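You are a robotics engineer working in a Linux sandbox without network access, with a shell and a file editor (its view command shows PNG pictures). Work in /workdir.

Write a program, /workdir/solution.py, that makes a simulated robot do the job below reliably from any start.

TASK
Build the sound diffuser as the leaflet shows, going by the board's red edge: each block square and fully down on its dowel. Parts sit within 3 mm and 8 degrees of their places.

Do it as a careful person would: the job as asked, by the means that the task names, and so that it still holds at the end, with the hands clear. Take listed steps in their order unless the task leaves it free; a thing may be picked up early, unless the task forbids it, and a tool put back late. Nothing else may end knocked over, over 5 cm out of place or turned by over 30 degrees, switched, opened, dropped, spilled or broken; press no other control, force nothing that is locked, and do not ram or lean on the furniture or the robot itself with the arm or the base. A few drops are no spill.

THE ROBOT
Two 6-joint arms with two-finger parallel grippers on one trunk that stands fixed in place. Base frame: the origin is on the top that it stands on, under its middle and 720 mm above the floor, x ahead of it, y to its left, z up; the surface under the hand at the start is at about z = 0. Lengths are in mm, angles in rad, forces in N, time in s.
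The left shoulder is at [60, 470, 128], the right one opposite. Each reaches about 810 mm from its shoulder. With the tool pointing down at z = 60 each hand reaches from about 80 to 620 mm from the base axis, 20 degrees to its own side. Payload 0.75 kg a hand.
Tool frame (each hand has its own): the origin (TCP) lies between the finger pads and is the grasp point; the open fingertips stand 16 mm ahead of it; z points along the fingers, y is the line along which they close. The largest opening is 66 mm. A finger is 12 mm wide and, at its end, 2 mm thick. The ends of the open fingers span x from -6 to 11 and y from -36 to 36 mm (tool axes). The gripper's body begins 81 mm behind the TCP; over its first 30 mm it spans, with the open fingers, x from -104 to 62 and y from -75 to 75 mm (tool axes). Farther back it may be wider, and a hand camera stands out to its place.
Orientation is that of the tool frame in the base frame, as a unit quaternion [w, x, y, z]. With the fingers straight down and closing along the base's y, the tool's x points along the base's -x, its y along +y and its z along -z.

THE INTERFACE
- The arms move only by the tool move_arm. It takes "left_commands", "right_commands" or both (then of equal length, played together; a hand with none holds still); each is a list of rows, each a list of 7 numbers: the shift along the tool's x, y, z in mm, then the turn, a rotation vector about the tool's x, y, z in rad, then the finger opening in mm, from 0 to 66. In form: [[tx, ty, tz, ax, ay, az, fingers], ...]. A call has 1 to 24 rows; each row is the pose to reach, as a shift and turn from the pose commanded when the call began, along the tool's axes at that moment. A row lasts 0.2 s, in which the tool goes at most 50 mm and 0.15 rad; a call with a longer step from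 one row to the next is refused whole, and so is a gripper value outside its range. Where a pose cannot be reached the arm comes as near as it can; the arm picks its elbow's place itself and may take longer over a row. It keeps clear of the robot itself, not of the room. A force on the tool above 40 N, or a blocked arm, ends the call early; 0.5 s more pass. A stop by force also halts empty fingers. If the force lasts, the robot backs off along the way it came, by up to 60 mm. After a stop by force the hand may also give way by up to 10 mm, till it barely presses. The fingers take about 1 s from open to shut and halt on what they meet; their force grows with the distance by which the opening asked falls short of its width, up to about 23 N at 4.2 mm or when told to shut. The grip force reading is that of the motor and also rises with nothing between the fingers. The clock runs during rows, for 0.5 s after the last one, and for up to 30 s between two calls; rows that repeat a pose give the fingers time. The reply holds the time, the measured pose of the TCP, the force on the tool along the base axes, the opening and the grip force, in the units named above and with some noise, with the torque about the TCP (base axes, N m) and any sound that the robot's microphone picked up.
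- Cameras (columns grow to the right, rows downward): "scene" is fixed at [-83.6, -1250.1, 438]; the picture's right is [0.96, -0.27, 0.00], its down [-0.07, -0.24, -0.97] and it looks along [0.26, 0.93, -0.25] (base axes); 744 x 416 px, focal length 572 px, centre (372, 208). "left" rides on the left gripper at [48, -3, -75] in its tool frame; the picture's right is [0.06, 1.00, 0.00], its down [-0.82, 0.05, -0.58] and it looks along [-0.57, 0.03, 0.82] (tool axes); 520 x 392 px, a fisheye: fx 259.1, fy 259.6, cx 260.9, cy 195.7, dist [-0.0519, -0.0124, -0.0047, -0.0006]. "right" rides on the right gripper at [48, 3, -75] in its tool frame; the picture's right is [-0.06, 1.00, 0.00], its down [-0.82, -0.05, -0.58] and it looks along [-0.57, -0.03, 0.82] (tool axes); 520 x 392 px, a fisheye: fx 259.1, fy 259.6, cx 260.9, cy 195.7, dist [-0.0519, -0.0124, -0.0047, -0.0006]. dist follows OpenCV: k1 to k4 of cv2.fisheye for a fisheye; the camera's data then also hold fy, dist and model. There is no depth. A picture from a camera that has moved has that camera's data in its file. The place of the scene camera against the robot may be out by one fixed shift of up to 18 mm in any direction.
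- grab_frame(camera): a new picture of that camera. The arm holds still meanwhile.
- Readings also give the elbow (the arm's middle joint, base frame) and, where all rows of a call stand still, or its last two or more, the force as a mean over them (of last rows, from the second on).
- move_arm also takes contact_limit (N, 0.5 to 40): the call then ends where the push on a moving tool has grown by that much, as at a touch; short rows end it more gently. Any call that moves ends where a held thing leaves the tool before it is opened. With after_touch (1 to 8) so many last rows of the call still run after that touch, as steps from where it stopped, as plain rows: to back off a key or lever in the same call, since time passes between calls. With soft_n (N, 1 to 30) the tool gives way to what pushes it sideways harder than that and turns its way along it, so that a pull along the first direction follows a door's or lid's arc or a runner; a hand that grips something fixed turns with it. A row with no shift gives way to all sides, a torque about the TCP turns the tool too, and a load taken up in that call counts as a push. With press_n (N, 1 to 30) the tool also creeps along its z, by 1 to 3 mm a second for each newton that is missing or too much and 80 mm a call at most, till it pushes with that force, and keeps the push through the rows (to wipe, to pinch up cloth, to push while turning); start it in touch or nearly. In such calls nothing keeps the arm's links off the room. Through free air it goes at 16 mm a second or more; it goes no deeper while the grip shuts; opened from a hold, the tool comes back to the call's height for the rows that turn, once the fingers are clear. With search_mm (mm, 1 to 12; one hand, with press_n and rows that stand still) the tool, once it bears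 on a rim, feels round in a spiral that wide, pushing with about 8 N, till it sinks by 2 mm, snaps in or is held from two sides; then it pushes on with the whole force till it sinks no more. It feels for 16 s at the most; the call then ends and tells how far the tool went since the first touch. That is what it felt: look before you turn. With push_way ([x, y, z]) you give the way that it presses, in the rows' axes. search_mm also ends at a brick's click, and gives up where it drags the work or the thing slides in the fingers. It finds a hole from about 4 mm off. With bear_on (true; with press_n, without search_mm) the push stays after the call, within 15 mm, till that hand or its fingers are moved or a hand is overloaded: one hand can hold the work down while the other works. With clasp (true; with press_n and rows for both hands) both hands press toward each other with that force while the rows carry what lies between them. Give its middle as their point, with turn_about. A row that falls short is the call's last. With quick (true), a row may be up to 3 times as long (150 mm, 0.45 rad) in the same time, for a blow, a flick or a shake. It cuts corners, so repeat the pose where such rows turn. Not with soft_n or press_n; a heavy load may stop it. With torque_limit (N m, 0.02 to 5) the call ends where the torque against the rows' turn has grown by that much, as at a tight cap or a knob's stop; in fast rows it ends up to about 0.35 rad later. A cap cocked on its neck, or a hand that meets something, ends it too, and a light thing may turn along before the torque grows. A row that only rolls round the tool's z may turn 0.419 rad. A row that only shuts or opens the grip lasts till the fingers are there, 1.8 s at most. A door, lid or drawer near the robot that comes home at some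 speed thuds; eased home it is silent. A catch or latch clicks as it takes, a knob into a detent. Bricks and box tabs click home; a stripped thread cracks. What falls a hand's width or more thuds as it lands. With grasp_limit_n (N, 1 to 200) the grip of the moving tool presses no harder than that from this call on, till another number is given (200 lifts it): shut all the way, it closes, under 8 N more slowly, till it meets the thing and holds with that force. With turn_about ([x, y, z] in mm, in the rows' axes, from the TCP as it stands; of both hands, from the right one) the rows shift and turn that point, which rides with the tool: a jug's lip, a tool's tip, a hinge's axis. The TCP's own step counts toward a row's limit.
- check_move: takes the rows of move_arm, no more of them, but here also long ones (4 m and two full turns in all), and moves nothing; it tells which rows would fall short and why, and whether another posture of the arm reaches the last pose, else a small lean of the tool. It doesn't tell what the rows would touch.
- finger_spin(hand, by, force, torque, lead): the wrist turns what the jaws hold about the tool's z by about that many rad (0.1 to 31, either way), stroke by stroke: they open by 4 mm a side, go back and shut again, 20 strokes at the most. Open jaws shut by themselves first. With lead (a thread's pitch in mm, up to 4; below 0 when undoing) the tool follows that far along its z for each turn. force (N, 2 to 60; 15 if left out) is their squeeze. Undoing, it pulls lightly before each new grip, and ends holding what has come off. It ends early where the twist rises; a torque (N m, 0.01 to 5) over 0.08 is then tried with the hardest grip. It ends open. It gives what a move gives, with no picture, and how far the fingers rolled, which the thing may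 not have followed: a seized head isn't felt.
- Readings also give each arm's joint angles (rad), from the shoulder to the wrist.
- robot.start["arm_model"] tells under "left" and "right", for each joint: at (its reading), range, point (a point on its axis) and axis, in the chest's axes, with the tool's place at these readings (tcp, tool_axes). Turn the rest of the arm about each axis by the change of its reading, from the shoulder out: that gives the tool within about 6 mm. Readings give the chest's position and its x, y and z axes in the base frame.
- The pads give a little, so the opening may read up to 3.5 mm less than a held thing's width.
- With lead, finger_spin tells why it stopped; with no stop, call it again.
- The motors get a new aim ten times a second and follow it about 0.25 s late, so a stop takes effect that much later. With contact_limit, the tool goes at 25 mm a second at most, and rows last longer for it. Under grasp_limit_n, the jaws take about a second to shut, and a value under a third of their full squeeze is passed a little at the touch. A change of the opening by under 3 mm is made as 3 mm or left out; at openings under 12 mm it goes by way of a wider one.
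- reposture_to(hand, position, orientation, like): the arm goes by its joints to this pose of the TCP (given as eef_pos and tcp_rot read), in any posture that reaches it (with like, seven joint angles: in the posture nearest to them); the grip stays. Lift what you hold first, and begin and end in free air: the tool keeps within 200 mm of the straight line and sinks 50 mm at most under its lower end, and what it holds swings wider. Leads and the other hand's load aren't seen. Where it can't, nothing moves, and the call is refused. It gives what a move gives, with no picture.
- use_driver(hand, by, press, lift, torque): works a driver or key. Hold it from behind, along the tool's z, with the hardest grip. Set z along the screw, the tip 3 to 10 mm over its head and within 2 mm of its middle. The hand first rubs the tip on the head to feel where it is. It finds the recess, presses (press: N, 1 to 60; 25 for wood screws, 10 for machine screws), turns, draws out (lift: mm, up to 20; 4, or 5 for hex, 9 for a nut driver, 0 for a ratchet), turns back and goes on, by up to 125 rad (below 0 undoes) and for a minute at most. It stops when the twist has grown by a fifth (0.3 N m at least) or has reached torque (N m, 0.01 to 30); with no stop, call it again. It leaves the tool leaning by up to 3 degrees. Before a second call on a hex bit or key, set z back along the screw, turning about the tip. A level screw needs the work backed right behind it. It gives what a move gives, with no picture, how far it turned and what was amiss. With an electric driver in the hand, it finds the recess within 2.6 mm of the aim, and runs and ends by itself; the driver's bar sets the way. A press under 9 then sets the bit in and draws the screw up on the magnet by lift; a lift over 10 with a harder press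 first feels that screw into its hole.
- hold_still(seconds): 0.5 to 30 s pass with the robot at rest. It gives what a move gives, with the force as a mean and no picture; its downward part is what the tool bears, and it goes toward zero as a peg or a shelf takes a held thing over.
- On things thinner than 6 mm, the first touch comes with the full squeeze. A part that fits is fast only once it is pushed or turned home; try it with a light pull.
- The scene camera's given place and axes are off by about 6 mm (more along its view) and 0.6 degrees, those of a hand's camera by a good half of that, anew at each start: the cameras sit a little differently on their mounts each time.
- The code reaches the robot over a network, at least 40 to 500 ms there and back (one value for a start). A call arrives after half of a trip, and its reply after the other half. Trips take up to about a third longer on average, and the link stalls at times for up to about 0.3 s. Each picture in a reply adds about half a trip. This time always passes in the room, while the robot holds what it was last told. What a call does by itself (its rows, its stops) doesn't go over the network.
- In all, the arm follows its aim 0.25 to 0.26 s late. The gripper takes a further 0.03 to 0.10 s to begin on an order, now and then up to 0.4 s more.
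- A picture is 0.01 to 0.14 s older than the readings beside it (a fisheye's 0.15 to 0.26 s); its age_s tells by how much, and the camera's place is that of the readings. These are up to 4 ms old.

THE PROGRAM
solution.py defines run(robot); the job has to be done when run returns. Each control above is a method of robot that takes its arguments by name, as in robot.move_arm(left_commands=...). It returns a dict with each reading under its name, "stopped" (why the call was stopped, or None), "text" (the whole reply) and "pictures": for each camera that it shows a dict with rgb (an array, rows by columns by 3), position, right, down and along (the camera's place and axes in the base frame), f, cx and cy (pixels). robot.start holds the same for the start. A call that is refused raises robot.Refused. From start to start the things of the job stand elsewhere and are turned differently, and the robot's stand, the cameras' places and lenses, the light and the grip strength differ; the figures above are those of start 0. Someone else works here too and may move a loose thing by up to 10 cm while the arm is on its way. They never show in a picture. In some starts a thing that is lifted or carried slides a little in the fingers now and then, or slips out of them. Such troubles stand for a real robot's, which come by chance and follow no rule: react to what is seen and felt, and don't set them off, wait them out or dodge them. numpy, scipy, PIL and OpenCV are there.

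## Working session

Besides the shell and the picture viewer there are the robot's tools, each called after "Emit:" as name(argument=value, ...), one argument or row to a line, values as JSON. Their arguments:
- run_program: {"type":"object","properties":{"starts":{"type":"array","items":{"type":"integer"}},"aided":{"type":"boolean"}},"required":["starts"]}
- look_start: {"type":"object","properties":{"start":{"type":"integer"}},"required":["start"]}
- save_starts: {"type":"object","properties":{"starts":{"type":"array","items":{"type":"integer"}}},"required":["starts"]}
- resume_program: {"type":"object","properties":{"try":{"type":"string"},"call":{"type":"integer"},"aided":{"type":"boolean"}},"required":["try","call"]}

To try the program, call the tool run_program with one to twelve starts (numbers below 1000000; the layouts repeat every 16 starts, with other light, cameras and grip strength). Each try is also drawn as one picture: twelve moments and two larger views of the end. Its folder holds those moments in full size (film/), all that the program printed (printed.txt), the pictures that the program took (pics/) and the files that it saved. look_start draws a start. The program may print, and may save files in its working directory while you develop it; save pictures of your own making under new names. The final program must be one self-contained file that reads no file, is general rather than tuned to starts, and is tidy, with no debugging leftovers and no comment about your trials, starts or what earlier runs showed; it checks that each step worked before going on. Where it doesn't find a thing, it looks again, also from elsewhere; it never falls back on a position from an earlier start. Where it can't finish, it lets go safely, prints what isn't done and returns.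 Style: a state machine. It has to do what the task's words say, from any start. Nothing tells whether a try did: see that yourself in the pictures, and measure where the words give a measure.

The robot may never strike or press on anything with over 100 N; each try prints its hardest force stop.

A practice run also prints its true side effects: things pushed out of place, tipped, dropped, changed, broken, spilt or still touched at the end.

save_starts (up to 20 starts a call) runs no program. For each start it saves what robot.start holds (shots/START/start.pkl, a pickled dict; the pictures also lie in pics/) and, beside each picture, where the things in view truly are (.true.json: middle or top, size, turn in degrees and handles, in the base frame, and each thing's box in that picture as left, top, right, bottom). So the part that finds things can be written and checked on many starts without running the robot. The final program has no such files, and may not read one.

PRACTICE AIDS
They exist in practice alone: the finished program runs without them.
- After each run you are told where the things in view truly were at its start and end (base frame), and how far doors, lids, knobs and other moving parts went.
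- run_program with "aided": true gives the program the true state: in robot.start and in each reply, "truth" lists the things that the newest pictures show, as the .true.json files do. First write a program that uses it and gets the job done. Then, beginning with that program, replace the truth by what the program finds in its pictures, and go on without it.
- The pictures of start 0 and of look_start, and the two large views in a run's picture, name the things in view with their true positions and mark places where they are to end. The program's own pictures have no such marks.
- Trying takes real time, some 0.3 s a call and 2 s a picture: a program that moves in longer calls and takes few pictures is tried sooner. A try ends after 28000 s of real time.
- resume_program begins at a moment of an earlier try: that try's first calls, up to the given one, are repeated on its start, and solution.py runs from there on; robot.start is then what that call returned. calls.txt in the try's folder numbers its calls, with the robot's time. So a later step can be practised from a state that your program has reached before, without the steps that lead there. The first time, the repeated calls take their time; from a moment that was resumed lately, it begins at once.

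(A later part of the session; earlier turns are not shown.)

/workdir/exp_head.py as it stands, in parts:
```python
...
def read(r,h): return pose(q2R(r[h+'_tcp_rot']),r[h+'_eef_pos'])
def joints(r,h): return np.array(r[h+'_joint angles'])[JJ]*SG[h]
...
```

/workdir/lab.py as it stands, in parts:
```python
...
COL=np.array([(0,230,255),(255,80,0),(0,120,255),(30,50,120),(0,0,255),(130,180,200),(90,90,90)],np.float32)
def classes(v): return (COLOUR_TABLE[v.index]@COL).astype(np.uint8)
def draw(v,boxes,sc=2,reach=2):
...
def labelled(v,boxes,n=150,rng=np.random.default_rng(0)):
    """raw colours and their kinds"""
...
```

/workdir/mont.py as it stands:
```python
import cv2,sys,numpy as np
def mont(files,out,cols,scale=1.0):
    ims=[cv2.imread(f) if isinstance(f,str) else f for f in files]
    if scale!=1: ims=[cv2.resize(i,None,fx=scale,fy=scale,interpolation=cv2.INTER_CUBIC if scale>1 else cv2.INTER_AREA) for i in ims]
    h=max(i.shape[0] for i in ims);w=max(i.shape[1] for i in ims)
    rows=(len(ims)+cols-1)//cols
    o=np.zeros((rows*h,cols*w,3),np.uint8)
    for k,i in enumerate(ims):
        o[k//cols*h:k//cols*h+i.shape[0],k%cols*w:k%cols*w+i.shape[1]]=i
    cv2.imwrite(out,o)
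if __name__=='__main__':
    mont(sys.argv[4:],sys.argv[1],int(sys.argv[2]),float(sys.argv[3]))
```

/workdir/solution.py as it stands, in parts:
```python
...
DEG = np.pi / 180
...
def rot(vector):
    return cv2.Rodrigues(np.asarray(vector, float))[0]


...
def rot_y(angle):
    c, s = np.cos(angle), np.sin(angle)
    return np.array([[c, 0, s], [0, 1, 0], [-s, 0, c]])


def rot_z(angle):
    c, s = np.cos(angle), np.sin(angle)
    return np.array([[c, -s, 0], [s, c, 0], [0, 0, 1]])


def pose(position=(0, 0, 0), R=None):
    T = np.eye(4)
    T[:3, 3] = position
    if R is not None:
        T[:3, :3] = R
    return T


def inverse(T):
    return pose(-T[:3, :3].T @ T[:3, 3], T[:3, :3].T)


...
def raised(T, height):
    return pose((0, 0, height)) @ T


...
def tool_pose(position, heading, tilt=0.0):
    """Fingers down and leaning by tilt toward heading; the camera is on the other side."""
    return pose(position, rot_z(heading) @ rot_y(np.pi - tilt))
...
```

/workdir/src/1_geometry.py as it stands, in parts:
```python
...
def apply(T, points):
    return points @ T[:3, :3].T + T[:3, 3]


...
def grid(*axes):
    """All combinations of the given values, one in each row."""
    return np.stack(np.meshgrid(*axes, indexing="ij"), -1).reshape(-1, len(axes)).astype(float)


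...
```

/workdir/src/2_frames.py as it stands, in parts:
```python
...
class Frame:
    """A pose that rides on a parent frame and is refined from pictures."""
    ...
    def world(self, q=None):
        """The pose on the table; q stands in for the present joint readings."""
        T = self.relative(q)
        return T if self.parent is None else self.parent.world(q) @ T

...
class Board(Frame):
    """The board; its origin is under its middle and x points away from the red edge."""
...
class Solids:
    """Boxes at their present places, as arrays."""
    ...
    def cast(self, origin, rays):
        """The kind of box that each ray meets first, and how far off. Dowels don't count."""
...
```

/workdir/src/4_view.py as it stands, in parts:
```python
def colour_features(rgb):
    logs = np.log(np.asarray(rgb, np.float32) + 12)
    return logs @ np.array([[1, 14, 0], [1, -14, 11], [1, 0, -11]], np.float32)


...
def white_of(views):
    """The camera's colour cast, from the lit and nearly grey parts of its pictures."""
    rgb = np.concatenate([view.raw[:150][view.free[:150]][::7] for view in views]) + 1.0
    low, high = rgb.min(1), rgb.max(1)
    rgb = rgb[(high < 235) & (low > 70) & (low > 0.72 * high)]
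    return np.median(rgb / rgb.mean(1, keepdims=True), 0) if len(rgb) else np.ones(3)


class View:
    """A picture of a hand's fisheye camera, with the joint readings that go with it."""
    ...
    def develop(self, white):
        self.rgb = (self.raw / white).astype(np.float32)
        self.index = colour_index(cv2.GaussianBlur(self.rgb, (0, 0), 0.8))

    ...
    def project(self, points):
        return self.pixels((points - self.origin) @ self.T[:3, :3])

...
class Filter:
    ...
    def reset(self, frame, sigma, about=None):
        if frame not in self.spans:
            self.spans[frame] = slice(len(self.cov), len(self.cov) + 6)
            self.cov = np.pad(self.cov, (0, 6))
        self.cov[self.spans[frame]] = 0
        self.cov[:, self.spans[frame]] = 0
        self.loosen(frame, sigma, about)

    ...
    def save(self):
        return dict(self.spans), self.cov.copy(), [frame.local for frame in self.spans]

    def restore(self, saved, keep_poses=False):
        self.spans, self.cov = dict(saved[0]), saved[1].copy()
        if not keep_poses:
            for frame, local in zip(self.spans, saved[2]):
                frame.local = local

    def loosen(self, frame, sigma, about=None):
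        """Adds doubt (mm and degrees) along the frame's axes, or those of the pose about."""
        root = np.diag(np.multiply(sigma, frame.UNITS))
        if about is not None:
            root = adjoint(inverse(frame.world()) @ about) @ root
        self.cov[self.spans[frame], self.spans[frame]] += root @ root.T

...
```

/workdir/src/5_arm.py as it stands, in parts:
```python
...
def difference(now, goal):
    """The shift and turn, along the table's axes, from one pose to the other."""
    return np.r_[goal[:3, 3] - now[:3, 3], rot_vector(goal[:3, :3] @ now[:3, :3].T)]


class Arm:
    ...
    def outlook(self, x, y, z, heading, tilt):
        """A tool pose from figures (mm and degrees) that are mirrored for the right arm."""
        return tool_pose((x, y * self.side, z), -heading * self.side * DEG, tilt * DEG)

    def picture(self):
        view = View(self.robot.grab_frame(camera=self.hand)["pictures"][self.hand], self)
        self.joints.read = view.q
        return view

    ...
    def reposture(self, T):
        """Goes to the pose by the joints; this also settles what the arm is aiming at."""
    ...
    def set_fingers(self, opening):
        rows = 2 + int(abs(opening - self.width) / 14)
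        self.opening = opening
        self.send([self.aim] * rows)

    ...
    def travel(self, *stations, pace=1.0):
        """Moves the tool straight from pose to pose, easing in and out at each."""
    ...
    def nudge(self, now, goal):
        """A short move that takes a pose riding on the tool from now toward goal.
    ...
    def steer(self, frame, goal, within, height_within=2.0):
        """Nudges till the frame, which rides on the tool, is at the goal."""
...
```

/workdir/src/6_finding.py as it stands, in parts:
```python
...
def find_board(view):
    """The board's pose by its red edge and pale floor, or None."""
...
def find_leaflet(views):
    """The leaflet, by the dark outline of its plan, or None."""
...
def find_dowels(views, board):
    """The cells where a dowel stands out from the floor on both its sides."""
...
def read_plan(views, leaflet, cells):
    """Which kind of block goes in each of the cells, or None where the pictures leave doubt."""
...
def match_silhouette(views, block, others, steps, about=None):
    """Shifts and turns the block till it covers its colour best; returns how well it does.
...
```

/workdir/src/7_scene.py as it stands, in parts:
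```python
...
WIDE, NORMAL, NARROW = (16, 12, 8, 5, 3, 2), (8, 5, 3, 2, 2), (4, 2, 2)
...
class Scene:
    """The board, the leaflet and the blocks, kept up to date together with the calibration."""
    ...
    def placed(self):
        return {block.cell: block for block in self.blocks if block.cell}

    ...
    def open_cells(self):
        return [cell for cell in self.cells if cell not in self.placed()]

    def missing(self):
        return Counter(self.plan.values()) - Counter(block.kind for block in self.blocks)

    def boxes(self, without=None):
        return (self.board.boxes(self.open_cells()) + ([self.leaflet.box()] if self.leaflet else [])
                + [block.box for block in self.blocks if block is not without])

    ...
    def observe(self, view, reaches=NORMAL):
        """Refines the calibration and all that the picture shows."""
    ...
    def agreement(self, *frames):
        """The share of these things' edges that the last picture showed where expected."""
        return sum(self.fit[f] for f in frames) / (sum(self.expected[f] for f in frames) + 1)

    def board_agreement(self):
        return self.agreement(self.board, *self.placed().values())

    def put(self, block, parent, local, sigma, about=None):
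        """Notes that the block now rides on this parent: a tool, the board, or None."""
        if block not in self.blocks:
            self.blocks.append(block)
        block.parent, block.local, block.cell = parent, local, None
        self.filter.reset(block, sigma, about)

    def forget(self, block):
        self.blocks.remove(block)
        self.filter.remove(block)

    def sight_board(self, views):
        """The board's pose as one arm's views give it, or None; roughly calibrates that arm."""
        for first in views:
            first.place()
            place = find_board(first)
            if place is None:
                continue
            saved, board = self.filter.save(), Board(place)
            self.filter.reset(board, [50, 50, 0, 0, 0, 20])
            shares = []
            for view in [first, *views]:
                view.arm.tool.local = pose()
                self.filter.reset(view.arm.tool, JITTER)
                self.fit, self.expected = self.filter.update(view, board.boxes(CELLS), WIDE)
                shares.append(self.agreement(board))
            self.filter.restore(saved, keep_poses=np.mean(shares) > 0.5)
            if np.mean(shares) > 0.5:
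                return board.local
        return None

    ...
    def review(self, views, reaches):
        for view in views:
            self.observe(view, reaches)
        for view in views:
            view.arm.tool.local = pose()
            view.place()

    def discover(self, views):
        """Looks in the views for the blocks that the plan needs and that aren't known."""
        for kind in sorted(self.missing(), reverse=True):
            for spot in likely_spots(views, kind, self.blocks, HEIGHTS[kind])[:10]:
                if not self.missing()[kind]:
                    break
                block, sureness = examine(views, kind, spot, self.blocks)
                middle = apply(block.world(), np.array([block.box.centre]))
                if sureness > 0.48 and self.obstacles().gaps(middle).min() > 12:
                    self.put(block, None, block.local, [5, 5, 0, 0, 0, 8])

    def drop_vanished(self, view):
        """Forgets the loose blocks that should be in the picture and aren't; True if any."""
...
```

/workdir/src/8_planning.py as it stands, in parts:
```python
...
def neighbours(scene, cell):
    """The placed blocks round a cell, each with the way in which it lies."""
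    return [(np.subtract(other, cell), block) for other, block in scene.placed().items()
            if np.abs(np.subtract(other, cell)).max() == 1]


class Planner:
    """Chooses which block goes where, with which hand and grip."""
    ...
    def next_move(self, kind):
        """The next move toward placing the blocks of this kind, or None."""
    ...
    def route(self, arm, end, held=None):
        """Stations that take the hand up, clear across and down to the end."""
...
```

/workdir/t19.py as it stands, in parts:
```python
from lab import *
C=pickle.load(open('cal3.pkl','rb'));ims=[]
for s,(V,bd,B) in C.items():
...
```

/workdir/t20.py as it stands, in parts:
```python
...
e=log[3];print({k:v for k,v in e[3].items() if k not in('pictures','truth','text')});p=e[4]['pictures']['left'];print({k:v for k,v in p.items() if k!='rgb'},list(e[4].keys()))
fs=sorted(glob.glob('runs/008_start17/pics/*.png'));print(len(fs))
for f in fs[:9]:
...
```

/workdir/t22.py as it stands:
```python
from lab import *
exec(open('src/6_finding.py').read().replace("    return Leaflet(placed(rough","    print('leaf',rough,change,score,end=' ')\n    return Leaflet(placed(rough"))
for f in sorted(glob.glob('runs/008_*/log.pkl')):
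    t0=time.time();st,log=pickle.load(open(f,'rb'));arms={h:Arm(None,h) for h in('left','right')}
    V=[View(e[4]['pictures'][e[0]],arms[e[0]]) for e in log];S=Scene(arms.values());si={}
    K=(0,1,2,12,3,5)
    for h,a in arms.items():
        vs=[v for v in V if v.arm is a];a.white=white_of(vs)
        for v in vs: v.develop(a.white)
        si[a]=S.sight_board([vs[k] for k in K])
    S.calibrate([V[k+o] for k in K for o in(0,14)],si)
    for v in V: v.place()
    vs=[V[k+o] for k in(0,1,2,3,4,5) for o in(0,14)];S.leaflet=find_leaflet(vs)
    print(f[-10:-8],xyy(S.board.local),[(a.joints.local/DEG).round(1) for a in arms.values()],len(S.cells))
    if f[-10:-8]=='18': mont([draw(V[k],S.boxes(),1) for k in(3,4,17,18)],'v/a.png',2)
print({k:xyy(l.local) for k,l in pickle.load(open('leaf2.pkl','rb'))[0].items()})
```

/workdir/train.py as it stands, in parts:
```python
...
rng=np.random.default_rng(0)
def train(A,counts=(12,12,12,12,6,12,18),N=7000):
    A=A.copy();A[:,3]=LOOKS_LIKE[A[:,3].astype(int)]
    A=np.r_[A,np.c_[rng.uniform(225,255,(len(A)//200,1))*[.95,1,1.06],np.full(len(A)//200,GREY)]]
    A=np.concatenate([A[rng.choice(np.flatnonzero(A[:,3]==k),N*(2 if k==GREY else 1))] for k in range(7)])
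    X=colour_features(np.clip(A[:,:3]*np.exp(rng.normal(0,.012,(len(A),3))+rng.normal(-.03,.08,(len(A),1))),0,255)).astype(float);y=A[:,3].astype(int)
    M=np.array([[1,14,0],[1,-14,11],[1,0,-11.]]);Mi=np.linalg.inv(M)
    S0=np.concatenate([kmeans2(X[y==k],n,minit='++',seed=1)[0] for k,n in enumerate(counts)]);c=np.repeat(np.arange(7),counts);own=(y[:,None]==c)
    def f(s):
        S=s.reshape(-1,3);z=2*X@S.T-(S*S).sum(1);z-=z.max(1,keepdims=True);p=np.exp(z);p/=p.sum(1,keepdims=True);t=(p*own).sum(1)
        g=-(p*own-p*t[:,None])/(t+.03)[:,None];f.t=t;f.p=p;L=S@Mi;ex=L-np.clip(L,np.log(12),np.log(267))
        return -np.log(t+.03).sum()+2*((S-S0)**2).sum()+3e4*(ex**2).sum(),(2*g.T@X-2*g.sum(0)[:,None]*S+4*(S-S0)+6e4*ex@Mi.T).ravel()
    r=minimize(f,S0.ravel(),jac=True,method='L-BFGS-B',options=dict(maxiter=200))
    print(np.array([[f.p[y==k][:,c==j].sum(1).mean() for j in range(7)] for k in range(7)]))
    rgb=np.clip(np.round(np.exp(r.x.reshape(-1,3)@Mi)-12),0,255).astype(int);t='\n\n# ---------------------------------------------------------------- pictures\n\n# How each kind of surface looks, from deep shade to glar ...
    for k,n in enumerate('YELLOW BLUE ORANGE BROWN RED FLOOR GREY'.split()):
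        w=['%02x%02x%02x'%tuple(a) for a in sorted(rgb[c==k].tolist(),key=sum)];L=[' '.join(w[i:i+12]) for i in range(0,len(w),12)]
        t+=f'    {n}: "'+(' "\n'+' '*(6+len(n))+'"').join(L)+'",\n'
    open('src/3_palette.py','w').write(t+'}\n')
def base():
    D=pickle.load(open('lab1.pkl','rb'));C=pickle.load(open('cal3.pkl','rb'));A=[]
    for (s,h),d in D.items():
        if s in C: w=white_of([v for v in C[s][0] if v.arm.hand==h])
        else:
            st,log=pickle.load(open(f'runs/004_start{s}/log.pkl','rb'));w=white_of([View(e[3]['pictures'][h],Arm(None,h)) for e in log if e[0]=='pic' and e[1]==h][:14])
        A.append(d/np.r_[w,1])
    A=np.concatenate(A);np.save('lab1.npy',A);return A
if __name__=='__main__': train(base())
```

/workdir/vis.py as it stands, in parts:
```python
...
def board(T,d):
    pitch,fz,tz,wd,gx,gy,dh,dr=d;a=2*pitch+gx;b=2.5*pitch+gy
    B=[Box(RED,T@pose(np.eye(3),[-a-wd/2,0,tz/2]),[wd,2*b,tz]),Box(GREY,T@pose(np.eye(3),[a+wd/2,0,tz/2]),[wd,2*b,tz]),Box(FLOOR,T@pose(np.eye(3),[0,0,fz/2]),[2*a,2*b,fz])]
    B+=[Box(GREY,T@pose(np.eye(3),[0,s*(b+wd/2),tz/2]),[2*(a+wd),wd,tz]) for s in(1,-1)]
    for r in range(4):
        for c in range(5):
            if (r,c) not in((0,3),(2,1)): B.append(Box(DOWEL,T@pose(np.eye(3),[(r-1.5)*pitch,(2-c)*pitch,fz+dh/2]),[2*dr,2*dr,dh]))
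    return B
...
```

View /workdir/v/a.png

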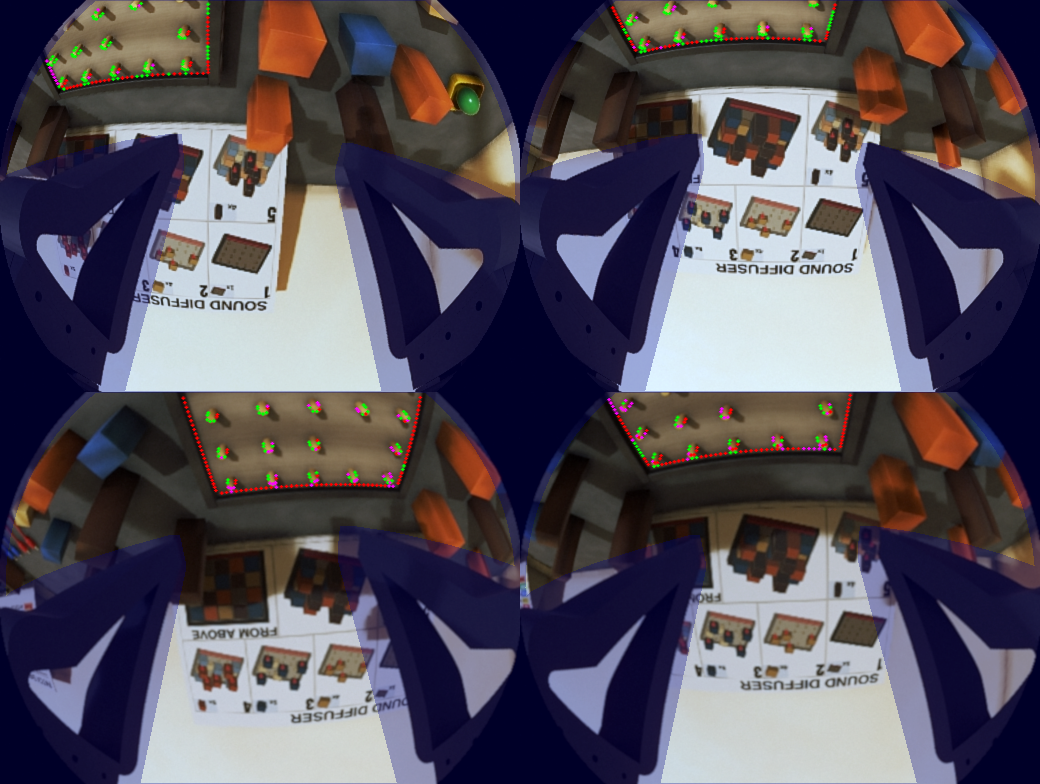

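```bash
cd /workdir && cat > t23.py <<'E'
from lab import *
C=pickle.load(open('cal3.pkl','rb'));L=pickle.load(open('leaf2.pkl','rb'))[0];PL='BON-BYNBYOO-ONYBNYOB';D=[]
for s,(V,bd,B) in C.items():
    for h in (0,14):
        w=V[h].arm.white=white_of(V[h:h+14])
        for v in V[h:h+14]: v.develop(w)
    S=Scene([V[0].arm,V[14].arm]);S.board=bd;S.filter.reset(bd,[5,5,0,0,0,2]);S.leaflet=L[s];S.plan={c:'YBON'.index(k) for c,k in zip(CELLS,PL) if k!='-'};S.cells=list(S.plan)
    S.discover(V);S.review(V,NORMAL);ag=[]
    for v in V:
        S.observe(v,NARROW);d=labelled(v,S.boxes());d[:,:3]/=v.arm.white;D.append(d);ag.append(S.agreement(*S.expected))
        # blank paper and wall
        P=apply(S.leaflet.local,grid([4,300],range(-70,60,25),[0]));at=v.at(v.project(P));ok=v.free[at]&(Solids(S.boxes()).cast(v.origin,(P-v.origin)/np.linalg.norm(P-v.origin,axis=1)[:,None])[0]==PAPER)
        c=v.rgb[at][ok];c=c[c.min(1)>110];D.append(np.c_[c,np.full(len(c),PAPER)])
        P=grid([720],range(-300,301,100),[330,400]);at=v.at(v.project(P));c=v.rgb[at][v.free[at]];c=c[c.min(1)>130];D.append(np.c_[c,np.full(len(c),PAPER)])
    print(s,len(S.blocks),np.min(ag).round(2),np.mean(ag).round(2))
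    for v in V: v.rgb=v.index=None
A=np.concatenate(D);np.save('lab2.npy',A);print(np.bincount(A[:,3].astype(int)))
E
cat > scat.py <<'E'
from lab import *
def scat(A):
    im=np.zeros((600,1500,3),np.uint8);C=np.r_[COL,[[0,255,0],[255,255,255]]]
    A=np.concatenate([A[np.random.choice(np.flatnonzero(A[:,3]==k),6000 if k<7 else 1000)] for k in np.unique(A[:,3])]);l=np.log(A[:,:3]+12)
    for i in np.random.permutation(len(A)):
        a,b,c=l[i];col=C[int(A[i,3])]
        for x,y in(((a-b)*270+180,400-(b-c)*350),((a-b)*270+680,590-((a+b+c)/3-2.7)*200),((b-c)*300+1190,590-((a+b+c)/3-2.7)*200)): cv2.circle(im,(int(x),int(y)),1,col.tolist(),-1)
    cv2.imwrite('v/a.png',im)
if __name__=='__main__': scat(np.load(sys.argv[1]))
E
export OMP_NUM_THREADS=1; python t23.py && python scat.py lab2.npy
```

```text
17 18 0.73 0.85
18 18 0.66 0.8
19 18 0.7 0.83
20 18 0.73 0.84
21 18 0.77 0.85
22 18 0.68 0.83
24 18 0.73 0.83
25 18 0.61 0.8
26 18 0.72 0.81
27 18 0.73 0.83
29 18 0.7 0.84
30 18 0.66 0.8
[ 5573 12234 15384 15359  2949 20969 48239  1415   753]
```

View /workdir/v/a.png

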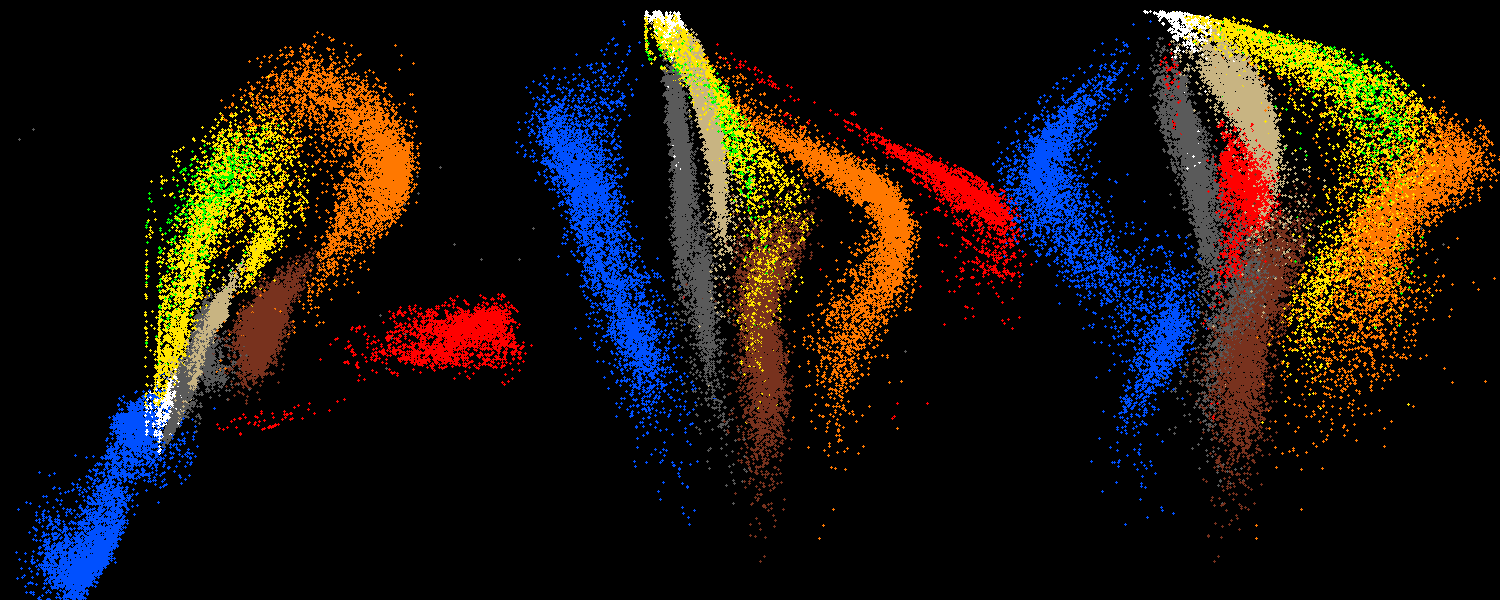

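```bash
cd /workdir && python - <<'E'
s=open('train.py').read()
s=s.replace("    X=colour_features(np.clip(","    dim=(A[:,:3].max(1)<215)&(A[:,:3].max(1)>60)&(rng.random(len(A))<.35);A[dim,:3]*=rng.uniform(.4,1,(dim.sum(),1))\n    X=colour_features(np.clip(")
s=s.replace("if __name__=='__main__': train(base())","if __name__=='__main__': train(np.concatenate([np.load(f) for f in sys.argv[1:]]),(18,12,12,12,6,12,18))")
s=s.replace("+2*((S-S0)**2).sum()","+6*((S-S0)**2).sum()").replace("+4*(S-S0)","+12*(S-S0)")
open('train.py','w').write(s)
E
export OMP_NUM_THREADS=1; python train.py lab2.npy && cat src/3_palette.py && python t22.py | head -12 | cut -c1-110
```

```text
[[0.92 0.   0.02 0.01 0.   0.04 0.01]
 [0.   0.99 0.   0.   0.   0.   0.01]
 [0.02 0.   0.97 0.   0.   0.   0.  ]
 [0.01 0.   0.   0.97 0.   0.01 0.01]
 [0.   0.   0.   0.   1.   0.   0.  ]
 [0.03 0.   0.   0.   0.   0.88 0.08]
 [0.01 0.   0.   0.01 0.   0.04 0.95]]


# ---------------------------------------------------------------- pictures

# How each kind of surface looks, from deep shade to glare.
SWATCHES = {
    YELLOW: "2d2112 53391d 553c1b 704c1e 63562f 775b2e 726d43 8d7337 9d7832 b29c4a ac9857 d8cb68 "
            "d2c37b dee184 faf7ac eeffca f9ffc0 e9ffde",
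    BLUE: "171a20 232a2c 1f2a36 252f32 21304f 314462 2f497e 435f9c 3f67b8 5089d9 5b8ccf 89addf",
    ORANGE: "2e170e 35180b 59280f 5d2813 5b2a16 903d1d a9451d cb5c25 c66625 ff9c3b ffbe4c ffb970",
    BROWN: "190f0c 251712 241813 2a1c18 2e1d16 34231c 38251d 4d3429 51392f 623d2c 5e3f31 64483a",
    RED: "5b1b17 9a473d c6352a d64334 d74d3f b38991",
    FLOOR: "2a2416 7f6849 86725b 877460 927c64 917c65 a0886f a48c75 baa088 c7ad99 d3b9a4 dac1ae",
    GREY: "161210 26221f 26241d 302c29 383627 4f3c0d 38372a 2f5626 5e2c23 5c6134 338e3b 565454 "
          "585759 5c5b5d 626268 65656c 757987 d0e0ff",
}
leaf [ 518. -148.    0.] [-2.57 -1.31  0.05] 0.64194508711497 17 [345.06  -5.48  -0.76] [array([ 0. , -0.3, -0
leaf [ 536. -166.    0.] [ 2.95 -0.83 -0.  ] 0.4842711349910016 18 [351.63 -42.78   0.48] [array([ 0. , -0. , 
leaf [470. -58.   0.] [-0.43  1.16 -0.02] 0.6987086716750085 19 [340.88  -4.    -0.83] [array([ 0. , -0.1,  0.
leaf [ 482.   -154.     -0.13] [-0.6  -0.05  0.03] 0.593620081394814 20 [348.23  48.2   -0.18] [array([-0. , -
leaf [ 488.   -226.     -0.13] [ 0.84 -1.52  0.05] 0.5198199623816845 21 [338.77 -50.49  -0.18] [array([ 0. , 
leaf [512.  14.   0.] [ 1.83  1.1  -0.03] 0.6363086235190459 22 [342.49 100.55   0.05] [array([ 0. , -0.3, -0.
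leaf [482. -76.   0.] [-0.22  0.63  0.02] 0.7194232734700005 24 [346.47 -54.06  -0.43] [array([ 0. , -0.2,  0.
leaf [ 512. -112.    0.] [-1.37  5.85 -0.05] 0.7122581451847174 25 [356.19   1.48   0.08] [array([ 0. , -0.1, 
leaf [518. -76.   0.] [ 0.76  3.8  -0.04] 0.6882588432627607 26 [351.93   1.08   0.32] [array([ 0. , -0.1,  0.
leaf [536. -70.   0.] [ 1.27 -0.58  0.  ] 0.6643433163271074 27 [350.    53.21   0.54] [array([ 0. , -0. ,  0.
leaf [506.  56.   0.] [-1.5   1.93 -0.01] 0.7311015069894095 29 [348.55  99.93  -0.13] [array([ 0. , -0.1, -0.
leaf [ 524. -130.    0.] [ 2.45 -2.2  -0.01] 0.6320808998546243 30 [352.3   -4.45  -0.51] [array([ 0. , -0.4, 
```

```bash
cd /workdir && python - <<'E'
s=open('/workdir/src/7_scene.py').read()
i=s.index('    def sight_board');j=s.index('    def discover')
s=s[:i]+'''    def review(self, views, *rounds):
        """Fits the views in rounds that each start from the same doubt; returns how well."""
        saved = self.filter.save()
        for reaches in rounds:
            self.filter.restore(saved, keep_poses=True)
            shares = []
            for view in views:
                self.observe(view, reaches)
                shares.append(self.agreement(*self.expected))
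        for view in views:
            view.arm.tool.local = pose()
            view.place()
        return np.mean(shares)

    def sight_board(self, views):
        """The board's pose as one arm's views give it, or None; roughly calibrates that arm."""
        for first in views:
            first.place()
            place = find_board(first)
            if place is not None:
                saved, self.board = self.filter.save(), Board(place)
                self.filter.reset(self.board, [50, 50, 0, 0, 0, 20])
                found = self.review([first, *views], WIDE, WIDE) > 0.5
                self.filter.restore(saved, keep_poses=found)
                if found:
                    return self.board.local
        return None

    def calibrate(self, views, sightings):
        """Brings the two arms to agree on the board, given where each of them saw it."""
        first, second = sightings.values()
        half = difference(first, second) / 2
        self.board = Board(pose(first[:3, 3] + half[:3], rot(half[3:]) @ first[:3, :3]))
        self.filter.reset(self.board, [50, 50, 0, 0, 0, 20])
        for arm, place in sightings.items():
            arm.base.local = self.board.local @ inverse(place) @ arm.base.local
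        self.review(views, WIDE, NORMAL)
        self.cells = find_dowels(views, self.board)

'''+s[j:]
s+='''
    def take(self, block, arm, hold):
        """Notes that the fingers have shut on the block, which centres and squares it."""
        off = difference(pose(), inverse(arm.tool.world()) @ block.world() @ hold)
        local = pose(off[:3] * [1, 0, 1], rot_y(off[4])) @ inverse(hold)
        self.put(block, arm.tool, local, [1.5, 0.6, 1.5, 0.5, 2, 0.5], about=arm.tool.world())

    def observe_holding(self, view, block):
        """Like observe, allowing for the block to have slid; False if it isn't seen."""
        tool = view.arm.tool.world()
        self.filter.loosen(block, [0.3, 0.05, 0.3, 0.05, 0.4, 0.05], about=tool)
        saved = self.filter.save()
        self.observe(view)
        if self.agreement(block) < 0.6:
            self.filter.restore(saved)
            view.place()
            match_silhouette([view], block, self.blocks, (2, 0, 3, 0, 4, 0), about=tool)
            self.filter.loosen(block, [3, 0.3, 3, 0.3, 4, 0.3], about=tool)
            self.observe(view, WIDE + NARROW)
        return self.agreement(block) > 0.3

    def seating(self, block, cell):
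        """How far a block on the board is off its seat: aside, up, leaning and turned."""
        off = inverse(Board.seat(cell)) @ block.local
        turn = (np.arctan2(off[1, 0], off[0, 0]) / DEG + 45) % 90 - 45
        return np.array([np.hypot(*off[:2, 3]), off[2, 3], np.arccos(min(off[2, 2], 1)) / DEG, turn])

    def seat(self, block, cell):
        """Notes that the block is down on its dowel."""
        local = Board.seat(cell) @ pose(R=rot_z(self.seating(block, cell)[3] * DEG))
        self.put(block, self.board, local, [0.3, 0.3, 0.2, 0.15, 0.15, 1.5])
        block.cell = cell
'''
open('/workdir/src/7_scene.py','w').write(s)
E
cat > src/9_states.py <<'E'


# ---------------------------------------------------------------- the state machine

# Where the left hand looks from: x, y, z, heading and tilt. The right hand mirrors them.
MIDDLE_OUTLOOKS = [(300, 70, 235, 70, 10), (320, 50, 205, 90, 5), (270, 40, 200, 25, 0),
                   (250, 130, 170, 50, 20), (320, 90, 200, -5, 35), (330, 0, 200, 0, 45),
                   (380, 160, 175, 125, 20)]
SIDE_OUTLOOKS = [(430, 270, 230, 0, 0), (490, 350, 220, 10, 10), (380, 400, 230, 90, 0),
                 (250, 320, 230, 0, 0), (140, 200, 230, 90, 0), (170, 80, 215, 80, 5)]
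PARKED = (260, 330, 230, 30, 0)
HOVER = 4.5  # how far over a dowel or a neighbour's top a block is lined up
STALL = 5  # how far a sinking block may trail its aim before it counts as resting on something
SEATED = [2.5, 1.8, 2.5, 5]  # limits for what Scene.seating gives


class GiveUp(Exception):
    """A step has failed too often."""


class Builder:
    """Each state is a method that does one step, checks it and returns the next state."""

    def __init__(self, robot):
        self.robot = robot
        self.arms = [Arm(robot, "left"), Arm(robot, "right")]
        self.scene = Scene(self.arms)
        self.planner = Planner(self.scene, self.arms)
        self.arm = self.move = self.block = None
        self.views, self.gates = [], []
        self.tries = Counter()

    def run(self):
        state = self.survey
        while state:
            try:
                state = state()
            except (Blocked, self.robot.Refused):
                state = self.recover
            except GiveUp as reason:
                print(f"Giving up: {reason}.")
                state = self.finish

    # ------------------------------------------------------------ shared steps

    def attempt(self, trouble, limit, subject=None):
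        self.tries[trouble, subject] += 1
        if self.tries[trouble, subject] > limit:
            raise GiveUp(trouble)
        return self.tries[trouble, subject] - 1

    def held(self):
        return self.block if self.block and self.block.parent is self.arm.tool else None

    def go(self, T):
        self.arm.travel(*self.planner.route(self.arm, T, self.held()))

    def use(self, arm):
        """Makes this the working arm; the other one waits at its own side."""
        if arm is not self.arm:
            self.go(self.arm.outlook(*PARKED))
            self.arm = arm

    def look(self, reaches=NORMAL):
        view = self.arm.picture()
        self.scene.observe(view, reaches)
        return view

    def still_holding(self):
        return SIDE - 4.5 < self.arm.width < SIDE + 3

    def height(self):
        return -difference(self.block.world(), self.move.goal.world())[2]

    def target(self, height):
        """Where the held block should be at this height: a little clear of the neighbours."""
        ways = [way for way, other in neighbours(self.scene, self.move.cell)
                if other.height < height + 6] if self.move.cell else []
        taller = [way for way, other in neighbours(self.scene, self.move.cell)
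                  if other.height > height - 20] if ways else [(0, 0)]
        aside = -1.5 * np.sign(np.max(taller + [(0, 0)], 0) + np.min(taller + [(0, 0)], 0))
        return pose(self.scene.board.world()[:3, :3] @ [*aside, height]) @ self.move.goal.world()

    # ------------------------------------------------------------ finding things

    def survey(self):
        turn = 25 * self.attempt("the board is not found", 3)
        for arm in self.arms:
            arm.reposture(arm.outlook(*PARKED))
        tours = {}
        for self.arm in self.arms:
            tours[self.arm] = views = []
            for x, y, z, heading, tilt in [*MIDDLE_OUTLOOKS, *SIDE_OUTLOOKS, PARKED]:
                self.arm.travel(self.arm.outlook(x, y + turn, z, heading - turn, tilt))
                views.append(self.arm.picture())
            self.arm.white = white_of(views)
            for view in views:
                view.develop(self.arm.white)
        middle = len(MIDDLE_OUTLOOKS)
        sightings = {arm: self.scene.sight_board(views[:middle]) for arm, views in tours.items()}
        if any(place is None for place in sightings.values()):
            return self.survey
        self.views = [view for pair in zip(*tours.values()) for view in pair]
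        self.scene.calibrate(self.views[:2 * middle], sightings)
        return self.read_leaflet

    def read_leaflet(self):
        scene, views = self.scene, self.views[:2 * len(MIDDLE_OUTLOOKS)]
        scene.leaflet = find_leaflet(views)
        for aside in (0, -60, 60, -120, 120, -200, 200):
            x, y = scene.leaflet.world()[:2, 3] if scene.leaflet else (450, 0)
            self.use(self.arms[int(y + aside < 0)])
            heading = -np.arctan2(aside, 250) if scene.leaflet else 0
            self.go(tool_pose((x - 120, y + aside, 175), heading, 35 * DEG))
            views.append(self.look())
            scene.leaflet = find_leaflet(views)
            scene.plan = scene.leaflet and read_plan(views, scene.leaflet, scene.cells) or {}
            if scene.plan:
                scene.discover(self.views)
                scene.review(self.views, WIDE, NORMAL)
                return self.choose
        raise GiveUp("the leaflet cannot be read")

    def search(self):
        scene = self.scene
        turn = 20 * (self.attempt("a block is not found", 8) % 3)
        views = []
        for arm in sorted(self.arms, key=lambda arm: arm is not self.arm):
            self.use(arm)
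            for x, y, z, heading, tilt in [*MIDDLE_OUTLOOKS, *SIDE_OUTLOOKS, PARKED]:
                self.go(arm.outlook(x, y, z, heading - turn, tilt))
                views.append(self.look())
            scene.discover(views)
            if not scene.missing():
                break
        scene.review(views, WIDE)
        return self.choose

    # ------------------------------------------------------------ moving one block

    def choose(self):
        scene = self.scene
        if not scene.open_cells():
            return self.finish
        if scene.missing():
            return self.search
        kind = min((scene.plan[cell] for cell in scene.open_cells()), key=HEIGHTS.get)
        self.move = self.planner.next_move(kind)
        if self.move is None:
            raise GiveUp(f"no {NAMES[kind]} block can be brought to its place")
        self.block = self.move.block
        self.attempt("a block cannot be moved", 8, self.block)
        return self.approach

    def approach(self):
        self.use(self.move.arm)
        self.arm.opening = OPEN
        depth = self.block.height - self.move.hold[2, 3]
        self.go(raised(self.block.world() @ self.move.hold, depth + 65))
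        if self.scene.drop_vanished(self.look(WIDE)):
            return self.choose
        self.arm.travel(raised(self.block.world() @ self.move.hold, depth + 25))
        if self.scene.drop_vanished(self.look()):
            return self.choose
        return self.grasp

    def grasp(self):
        arm, T = self.arm, self.block.world() @ self.move.hold
        arm.travel(raised(T, 3), pace=0.4)
        arm.steer(arm.tool, T, within=1.5, height_within=1.5)
        arm.set_fingers(SHUT)
        if not self.still_holding():
            arm.set_fingers(OPEN)
            return self.choose
        self.scene.take(self.block, arm, self.move.hold)
        return self.lift

    def lift(self):
        self.arm.travel(raised(self.arm.tool.world(), 30), pace=0.5)
        if not (self.still_holding() and self.scene.observe_holding(self.arm.picture(), self.block)):
            return self.lost
        return self.carry

    def carry(self):
        cell = self.move.cell
        tops = {other.height for _, other in neighbours(self.scene, cell)} if cell else set()
        self.gates = sorted(tops | {DOWEL_LENGTH if cell else 3}, reverse=True)
        self.go(self.target(self.gates[0] + 14) @ inverse(self.block.local))
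        return self.align

    def align(self):
        height = self.gates[0] + HOVER
        for _ in range(4):
            if not (self.still_holding()
                    and self.scene.observe_holding(self.arm.picture(), self.block)):
                return self.lost
            off = difference(self.block.world(), self.target(height))
            self.arm.steer(self.block, self.target(height), within=0.5)
            if np.linalg.norm(off[:3]) < 3:
                break
        return self.lower

    def lower(self):
        gate, end = self.gates[0], self.gates[1] + HOVER if self.gates[1:] else -0.5
        lag = 0
        while self.height() > end + 1:
            height = max(end, self.height() - (3.5 if self.height() > gate - 3 else 7))
            goal = self.target(height)
            if self.height() < DOWEL_LENGTH - 3:
                goal[:2, 3] = self.block.world()[:2, 3]
            self.arm.nudge(self.block.world(), goal)
            lag = max(0, lag + self.height() - height)
            if not self.still_holding():
                return self.lost
            if lag > STALL:
                return self.release if self.height() < DOWEL_LENGTH - 7 else self.back_off
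        self.gates.pop(0)
        return self.align if self.gates else self.release

    def back_off(self):
        self.attempt("a block does not go onto its dowel", 10, self.block)
        self.arm.steer(self.block, self.target(self.gates[0] + HOVER + 5), within=3, height_within=3)
        self.scene.filter.loosen(self.scene.board, [1, 1, 0, 0, 0, 0.4])
        return self.align

    def release(self):
        scene, arm, block = self.scene, self.arm, self.block
        place = block.world()
        arm.set_fingers(OPEN)
        if self.move.cell:
            scene.put(block, scene.board, self.move.goal.local, [1, 1, 4, 2, 2, 4])
            scene.filter.loosen(scene.board, [0.5, 0.5, 0, 0, 0, 0.2])
        else:
            scene.put(block, None, pose(place[:3, 3] * [1, 1, 0], self.move.goal.local[:3, :3]),
                      [3, 3, 0, 0, 0, 4])
        arm.travel(raised(arm.tool.world(), 50), pace=0.5)
        return self.verify if self.move.cell else self.choose

    def verify(self):
        scene, block, cell = self.scene, self.block, self.move.cell
        self.look(WIDE)
        if scene.agreement(block) > 0.4 and (np.abs(scene.seating(block, cell)) < SEATED).all():
            scene.seat(block, cell)
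            return self.choose
        raise GiveUp("a block is not seated")

    # ------------------------------------------------------------ mishaps and the end

    def lost(self):
        self.scene.forget(self.block)
        self.block = None
        self.arm.travel(raised(self.arm.tool.world(), 40))
        self.arm.set_fingers(OPEN)
        return self.choose

    def recover(self):
        raise GiveUp("blocked")

    def finish(self):
        self.arm.set_fingers(OPEN)
        self.go(self.arm.outlook(*PARKED))
        for cell in self.scene.open_cells():
            print(f"Not done: row {cell[0] + 1}, column {cell[1] + 1}.")


def run(robot):
    Builder(robot).run()
E
cat > dev_tail.py <<'E'


# ================= development wrapper
import pickle,traceback,time as _time,os
np.set_printoptions(precision=1,suppress=True,linewidth=220)
class _Rec:
    def __init__(s,robot): s.r=robot;s.log=[];s.Refused=robot.Refused;s.start=robot.start;s.t=0;s.truth=None
    def __getattr__(s,name):
        def f(**k):
            try: r=getattr(s.r,name)(**k)
            except s.Refused as e: s.log.append((name,k,str(e)));print('REFUSED',name,e);raise
            c={a:b for a,b in r.items() if a!='pictures'};c['pictures']={h:{a:b for a,b in p.items() if a!='rgb'} for h,p in (r.get('pictures') or {}).items()}
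            s.log.append((name,k,c));s.t=r.get('t',s.t)
            for a,b in r.items():
                if 'sound' in a or 'out of reach' in a or (a=='stopped' and b): print('  !!',len(s.log),a,b)
            return r
        return f
_B=None
def _d(x): return np.r_[x[:3],x[3:]/DEG]
def _wrap(cls,name,after=None,before=None):
    g=getattr(cls,name)
    def f(s,*a,**k):
        if before: before(s,*a,**k)
        r=g(s,*a,**k)
        if after: after(s,r,*a,**k)
        return r
    f.__name__=name;setattr(cls,name,f)
def _state(n):
    def b(s):
        m=s.move;x=''
        if n=='approach': x='%s %s at %s -> %s cost %.1f tilt %.0f depth %.0f'%(m.arm.hand,NAMES[m.block.kind],m.block.world()[:3,3],m.cell or m.goal.world()[:3,3],m.cost,np.arctan2(m.hold[2,0],-m.hold[2,2])/-DEG,m.block.height-m.hold[2,3])
        print('STATE',n,'call',len(s.robot.log),'t',s.robot.t,x)
    return b
for _n in STATE_NAMES:
    if hasattr(Builder,_n): _wrap(Builder,_n,before=_state(_n))
_wrap(Arm,'picture',after=lambda s,v: setattr(v,'n',len(s.robot.log)))
_OBS={}
def _obs(s,r,v,reaches=None):
    _OBS[v.n]=(v.arm.hand,v.T.copy(),v.arm.white,v.arm.width,[(b.kind,b.frame.world(v.q),b.centre,b.half) for b in s.boxes()])
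    if v.n==len(_B.robot.log) and _B.block in s.blocks:
        b=_B.block;x=''
        if b.parent is v.arm.tool: x='inhand %s err %s'%(_d(difference(pose(),b.local@_B.move.hold)),_d(difference(_B.move.goal.world(),b.world())))
        elif b.parent is s.board and _B.move.cell: x='seating %s'%s.seating(b,_B.move.cell)
        else: x='at %s'%b.world()[:3,3]
        print('   obs',v.n,'all %.2f board %.2f block %.2f/%d'%(s.agreement(*s.expected),s.board_agreement(),s.agreement(b),s.expected[b]),x,'bd',_d(difference(pose(),s.board.local))[[0,1,5]])
_wrap(Scene,'observe',after=_obs)
def _nb(s,now,goal): s._rel=inverse(s.tool.world())@now;s._q=s.joints.read;s._a=s.aim
_wrap(Arm,'nudge',before=_nb,after=lambda s,r,now,goal: print('      nudge',len(s.robot.log),'z %.1f'%goal[2,3],'was',_d(difference(goal,now))[:3],'now',_d(difference(goal,s.tool.world()@s._rel)),'da',(s.aim-s._a)*1e3,'lag',(s.aim+sag(s.joints.read)-s.joints.read)*1e3,'F',s.force))
def run(robot):
    global _B
    r=_Rec(robot);_B=Builder(r);t0=_time.process_time()
    try: _B.run()
    except Exception: print('CRASH',traceback.format_exc())
    print('END t',r.t,'calls',len(r.log),'placed',len(_B.scene.placed()),'cpu',round(_time.process_time()-t0))
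    pickle.dump((r.log,_OBS),open(getattr(robot,'logname','log.pkl'),'wb'))
    print(' '*3000)
E
cat > build.sh <<'E'
#!/bin/bash
cd /workdir; cat src/[1-9]*.py > solution.py
if [ "$1" != final ]; then echo "STATE_NAMES='survey read_leaflet search choose approach grasp lift carry align lower back_off release verify lost recover finish inspect press relocate_board reseat withdraw'.split()" >> solution.py; cat dev_tail.py >> solution.py; fi
python -c "import solution"
E
chmod +x build.sh; ./build.sh
```

```text
(no output)
```

Emit:
run_program(
  starts=[17],
)

```text
start 17: the program crashed; ended at 279 s after 144 calls; force stops 0; side effects: none; picture: runs/009_start17/film.png
truly, at the start (base frame, mm): diffuser block middle [278.0, 321.0, 15.0], turned -55.0 degrees; diffuser block middle [265.0, -170.0, 15.0], turned -25.0 degrees; diffuser block middle [238.0, -323.0, 15.0], turned 64.0 degrees; diffuser block middle [184.0, 191.0, 15.0], turned 87.0 degrees; diffuser block middle [391.0, -176.0, 28.0], turned 99.0 degrees; diffuser block middle [325.0, 235.0, 28.0], turned 18.0 degrees; diffuser block middle [155.0, 74.0, 28.0], turned 119.0 degrees; diffuser block middle [158.0, -200.0, 28.0], turned -99.0 degrees; diffuser block middle [404.0, -367.0, 28.0], turned -36.0 degrees; diffuser block middle [293.0, 175.0, 40.0], turned -90.0 degrees; diffuser block middle [341.0, 408.0, 40.0], turned -97.0 degrees; diffuser block middle [572.0, 284.0, 40.0], turned 99.0 degrees; diffuser block middle [321.0, -250.0, 40.0], turned -77.0 degrees; diffuser block middle [430.0, 180.0, 40.0], turned -3.0 degrees; diffuser block middle [316.0, -320.0, 53.0], turned -169.0 degrees; diffuser block middle [446.0, -255.0, 53.0], turned -93.0 degrees
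truly, at the end (base frame, mm): diffuser block middle [328.0, 80.0, 33.0], turned -90.0 degrees; diffuser block middle [328.0, -40.0, 33.0], turned 0.0 degrees; diffuser block middle [368.0, -80.0, 33.0], turned 0.0 degrees; diffuser block middle [184.0, 191.0, 15.0], turned 87.0 degrees; diffuser block middle [391.0, -176.0, 28.0], turned 99.0 degrees; diffuser block middle [325.0, 235.0, 28.0], turned 18.0 degrees; diffuser block middle [155.0, 74.0, 28.0], turned 119.0 degrees; diffuser block middle [158.0, -200.0, 28.0], turned -99.0 degrees; diffuser block middle [404.0, -367.0, 28.0], turned -36.0 degrees; diffuser block middle [293.0, 175.0, 40.0], turned -90.0 degrees; diffuser block middle [341.0, 408.0, 40.0], turned -97.0 degrees; diffuser block middle [572.0, 284.0, 40.0], turned 99.0 degrees; diffuser block middle [321.0, -250.0, 40.0], turned -77.0 degrees; diffuser block middle [430.0, 180.0, 40.0], turned -3.0 degrees; diffuser block middle [316.0, -320.0, 53.0], turned -169.0 degrees; diffuser block middle [446.0, -255.0, 53.0], turned -93.0 degrees
 -1.1  0.5 -0.1] da [ 0.  -0.  -3.8 -0.2 -6.4  0. ] lag [ 2.3  4.1 -2.2  0.8 -5.9  4.9] F [-4.8 -8.  -1.7]
      nudge 133 z 37.8 was [ 0.8  1.1 -0.1] now [ 0.1  0.4  0.3 -1.3  0.7 -0.1] da [ 0.   0.   0.   0.2 10.4  0. ] lag [ 2.4  3.   0.6 -0.1 -3.   5.6] F [-3.6 -4.7 -1.1]
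   obs 134 all 0.66 board 0.63 block 0.61/69 inhand [ 0.4  0.1 -0.4 -0.  -0.2  0.1] err [ 0.1  0.4 20.3 -1.2  0.8 -0.1] bd [346.3  -1.3  -0.7]
STATE lower call 134 t 259.8 
      nudge 135 z 34.6 was [0.1 0.4 3.5] now [ 0.5  1.1  2.5 -1.1  0.6 -0.1] da [ 0.   6.7  0.  -0.7 -5.9  0. ] lag [ 2.4  7.1  1.7 -0.5 -5.6  5.3] F [-0.9 -1.1  1. ]
      nudge 136 z 33.7 was [0.5 1.1 3.5] now [ 0.6 -0.3  0.5 -1.5  0.7 -0.2] da [ 0.   7.   0.  -0.8  6.8  0. ] lag [ 2.8  9.5 -1.2  1.6  1.9  3.6] F [-2.9 -3.7  1. ]
      nudge 137 z 30.7 was [ 0.6 -0.3  3.5] now [-0.8  0.7 -0.  -1.5  1.2 -0.2] da [ 0.   6.4  0.   6.8 -7.1  0. ] lag [ 2.5  8.3  0.7  1.2 -4.4  3.7] F [-3.  -4.4  0.3]
      nudge 138 z 27.1 was [-0.8  0.7  3.5] now [-0.2 -0.1 -0.5 -1.6  1.   0. ] da [  0.    0.   25.7  -8.6 -15.5   0. ] lag [ 2.4  7.2 14.6 -2.8 -5.7  4.7] F [1.4 2.9 3.2]
      nudge 139 z 19.7 was [0. 0. 7.] now [ 0.5 -0.2 -1.8 -1.5  0.7  0.1] da [  0.    0.   23.2  -0.1 -30.4   4.5] lag [ 2.3  1.2 19.1 -0.2 -7.9  6.1] F [2.  2.4 1.2]
STATE release call 139 t 267.0 
STATE verify call 141 t 271.7 
   obs 142 all 0.75 board 0.71 block 0.66/63 seating [ 1.4  6.4  3.2 -0.5] bd [346.4  -1.4  -0.7]
Giving up: a block is not seated.
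STATE finish call 142 t 271.7 
Not done: row 1, column 1.
Not done: row 1, column 2.
Not done: row 1, column 3.
Not done: row 1, column 5.
Not done: row 2, column 2.
Not done: row 2, column 3.
Not done: row 2, column 5.
Not done: row 3, column 1.
Not done: row 3, column 3.
Not done: row 3, column 4.
Not done: row 3, column 5.
Not done: row 4, column 1.
Not done: row 4, column 2.
Not done: row 4, column 3.
Not done: row 4, column 4.
Not done: row 4, column 5.
END t 278.3 calls 144 placed 2 cpu 19
Traceback (most recent call last):
  File "solution.py", line 1556, in run
    pickle.dump((r.log,_OBS),open(getattr(robot,'logname','log.pkl'),'wb'))
                             ~~~~^^^^^^^^^^^^^^^^^^^^^^^^^^^^^^^^^^^^^^^^^
TypeError: expected str, bytes or os.PathLike object, not function
```

```bash
cd /workdir && wc -l src/* && cat > show.py <<'E'
from lab import *
def load(run):
    d=glob.glob(f'/workdir/runs/{run}*')[0];log,obs=pickle.load(open(d+'/log.pkl','rb'));fs=sorted(glob.glob(d+'/pics/*.png'),key=lambda f:int(f.split('/')[-1].split('_')[0]))[3:]
    idx=[i+1 for i,e in enumerate(log) if e[0]=='grab_frame'];return log,obs,dict(zip(idx,fs))
def view(L,n):
    log,obs,fs=L;h,T,white,width,bx=obs[n];a=Arm(None,h);a.white=white;a.width=width
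    v=View(dict(log[n-1][2]['pictures'][h],rgb=cv2.imread(fs[n])[...,::-1]),a);v.T=T;v.origin=T[:3,3]
    return v,[Box(k,Frame(W),c,hf) for k,W,c,hf in bx]
if __name__=='__main__':
    L=load(sys.argv[1]);mode=sys.argv[2];ims=[]
    for n in map(int,sys.argv[3:]):
        n=min(L[1],key=lambda k:abs(k-n));v,bx=view(L,n)
        for m in mode:
            if m=='o': im=draw(v,bx,1)
            if m=='O': im=draw(v,bx,2)[:520,200:840]
            if m=='c': im=classes(v)
            if m=='C': im=cv2.resize(classes(v),None,fx=2,fy=2)[:520,200:840]
            if m=='r': im=v.raw[...,::-1].copy()
            if m=='R': im=cv2.resize(v.raw[...,::-1],None,fx=2,fy=2,interpolation=cv2.INTER_CUBIC)[:520,200:840]
            im=im.copy();cv2.putText(im,str(n),(5,20),0,.6,(255,255,255),2);ims.append(im)
    mont(ims,'/workdir/v/a.png',min(len(ims),2 if mode.isupper() or len(ims)==4 else 3))
E
python - <<'E'
s=open('/workdir/src/9_states.py').read()
s=s.replace('''        self.look(WIDE)
        if scene.agreement(block) > 0.4 and''','''        self.look(NARROW)
        if scene.agreement(block) > 0.4 and''')
s=s.replace("self.gates[1] + HOVER if self.gates[1:] else -0.5","self.gates[1] + HOVER + 1 if self.gates[1:] else -0.5")
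s=s.replace("(3.5 if self.height() > gate - 3 else 7))","(7 if end + 9 < self.height() < gate - 3 else 3.5))")
s=s.replace('''        raise GiveUp("a block is not seated")''','''        print("NOT SEATED")
        scene.seat(block, cell)
        return self.choose''')
open('/workdir/src/9_states.py','w').write(s)
E
./build.sh
```

```text
  108 src/1_geometry.py
  143 src/2_frames.py
   16 src/3_palette.py
  279 src/4_view.py
  166 src/5_arm.py
  187 src/6_finding.py
  164 src/7_scene.py
  170 src/8_planning.py
  267 src/9_states.py
 1500 total
```

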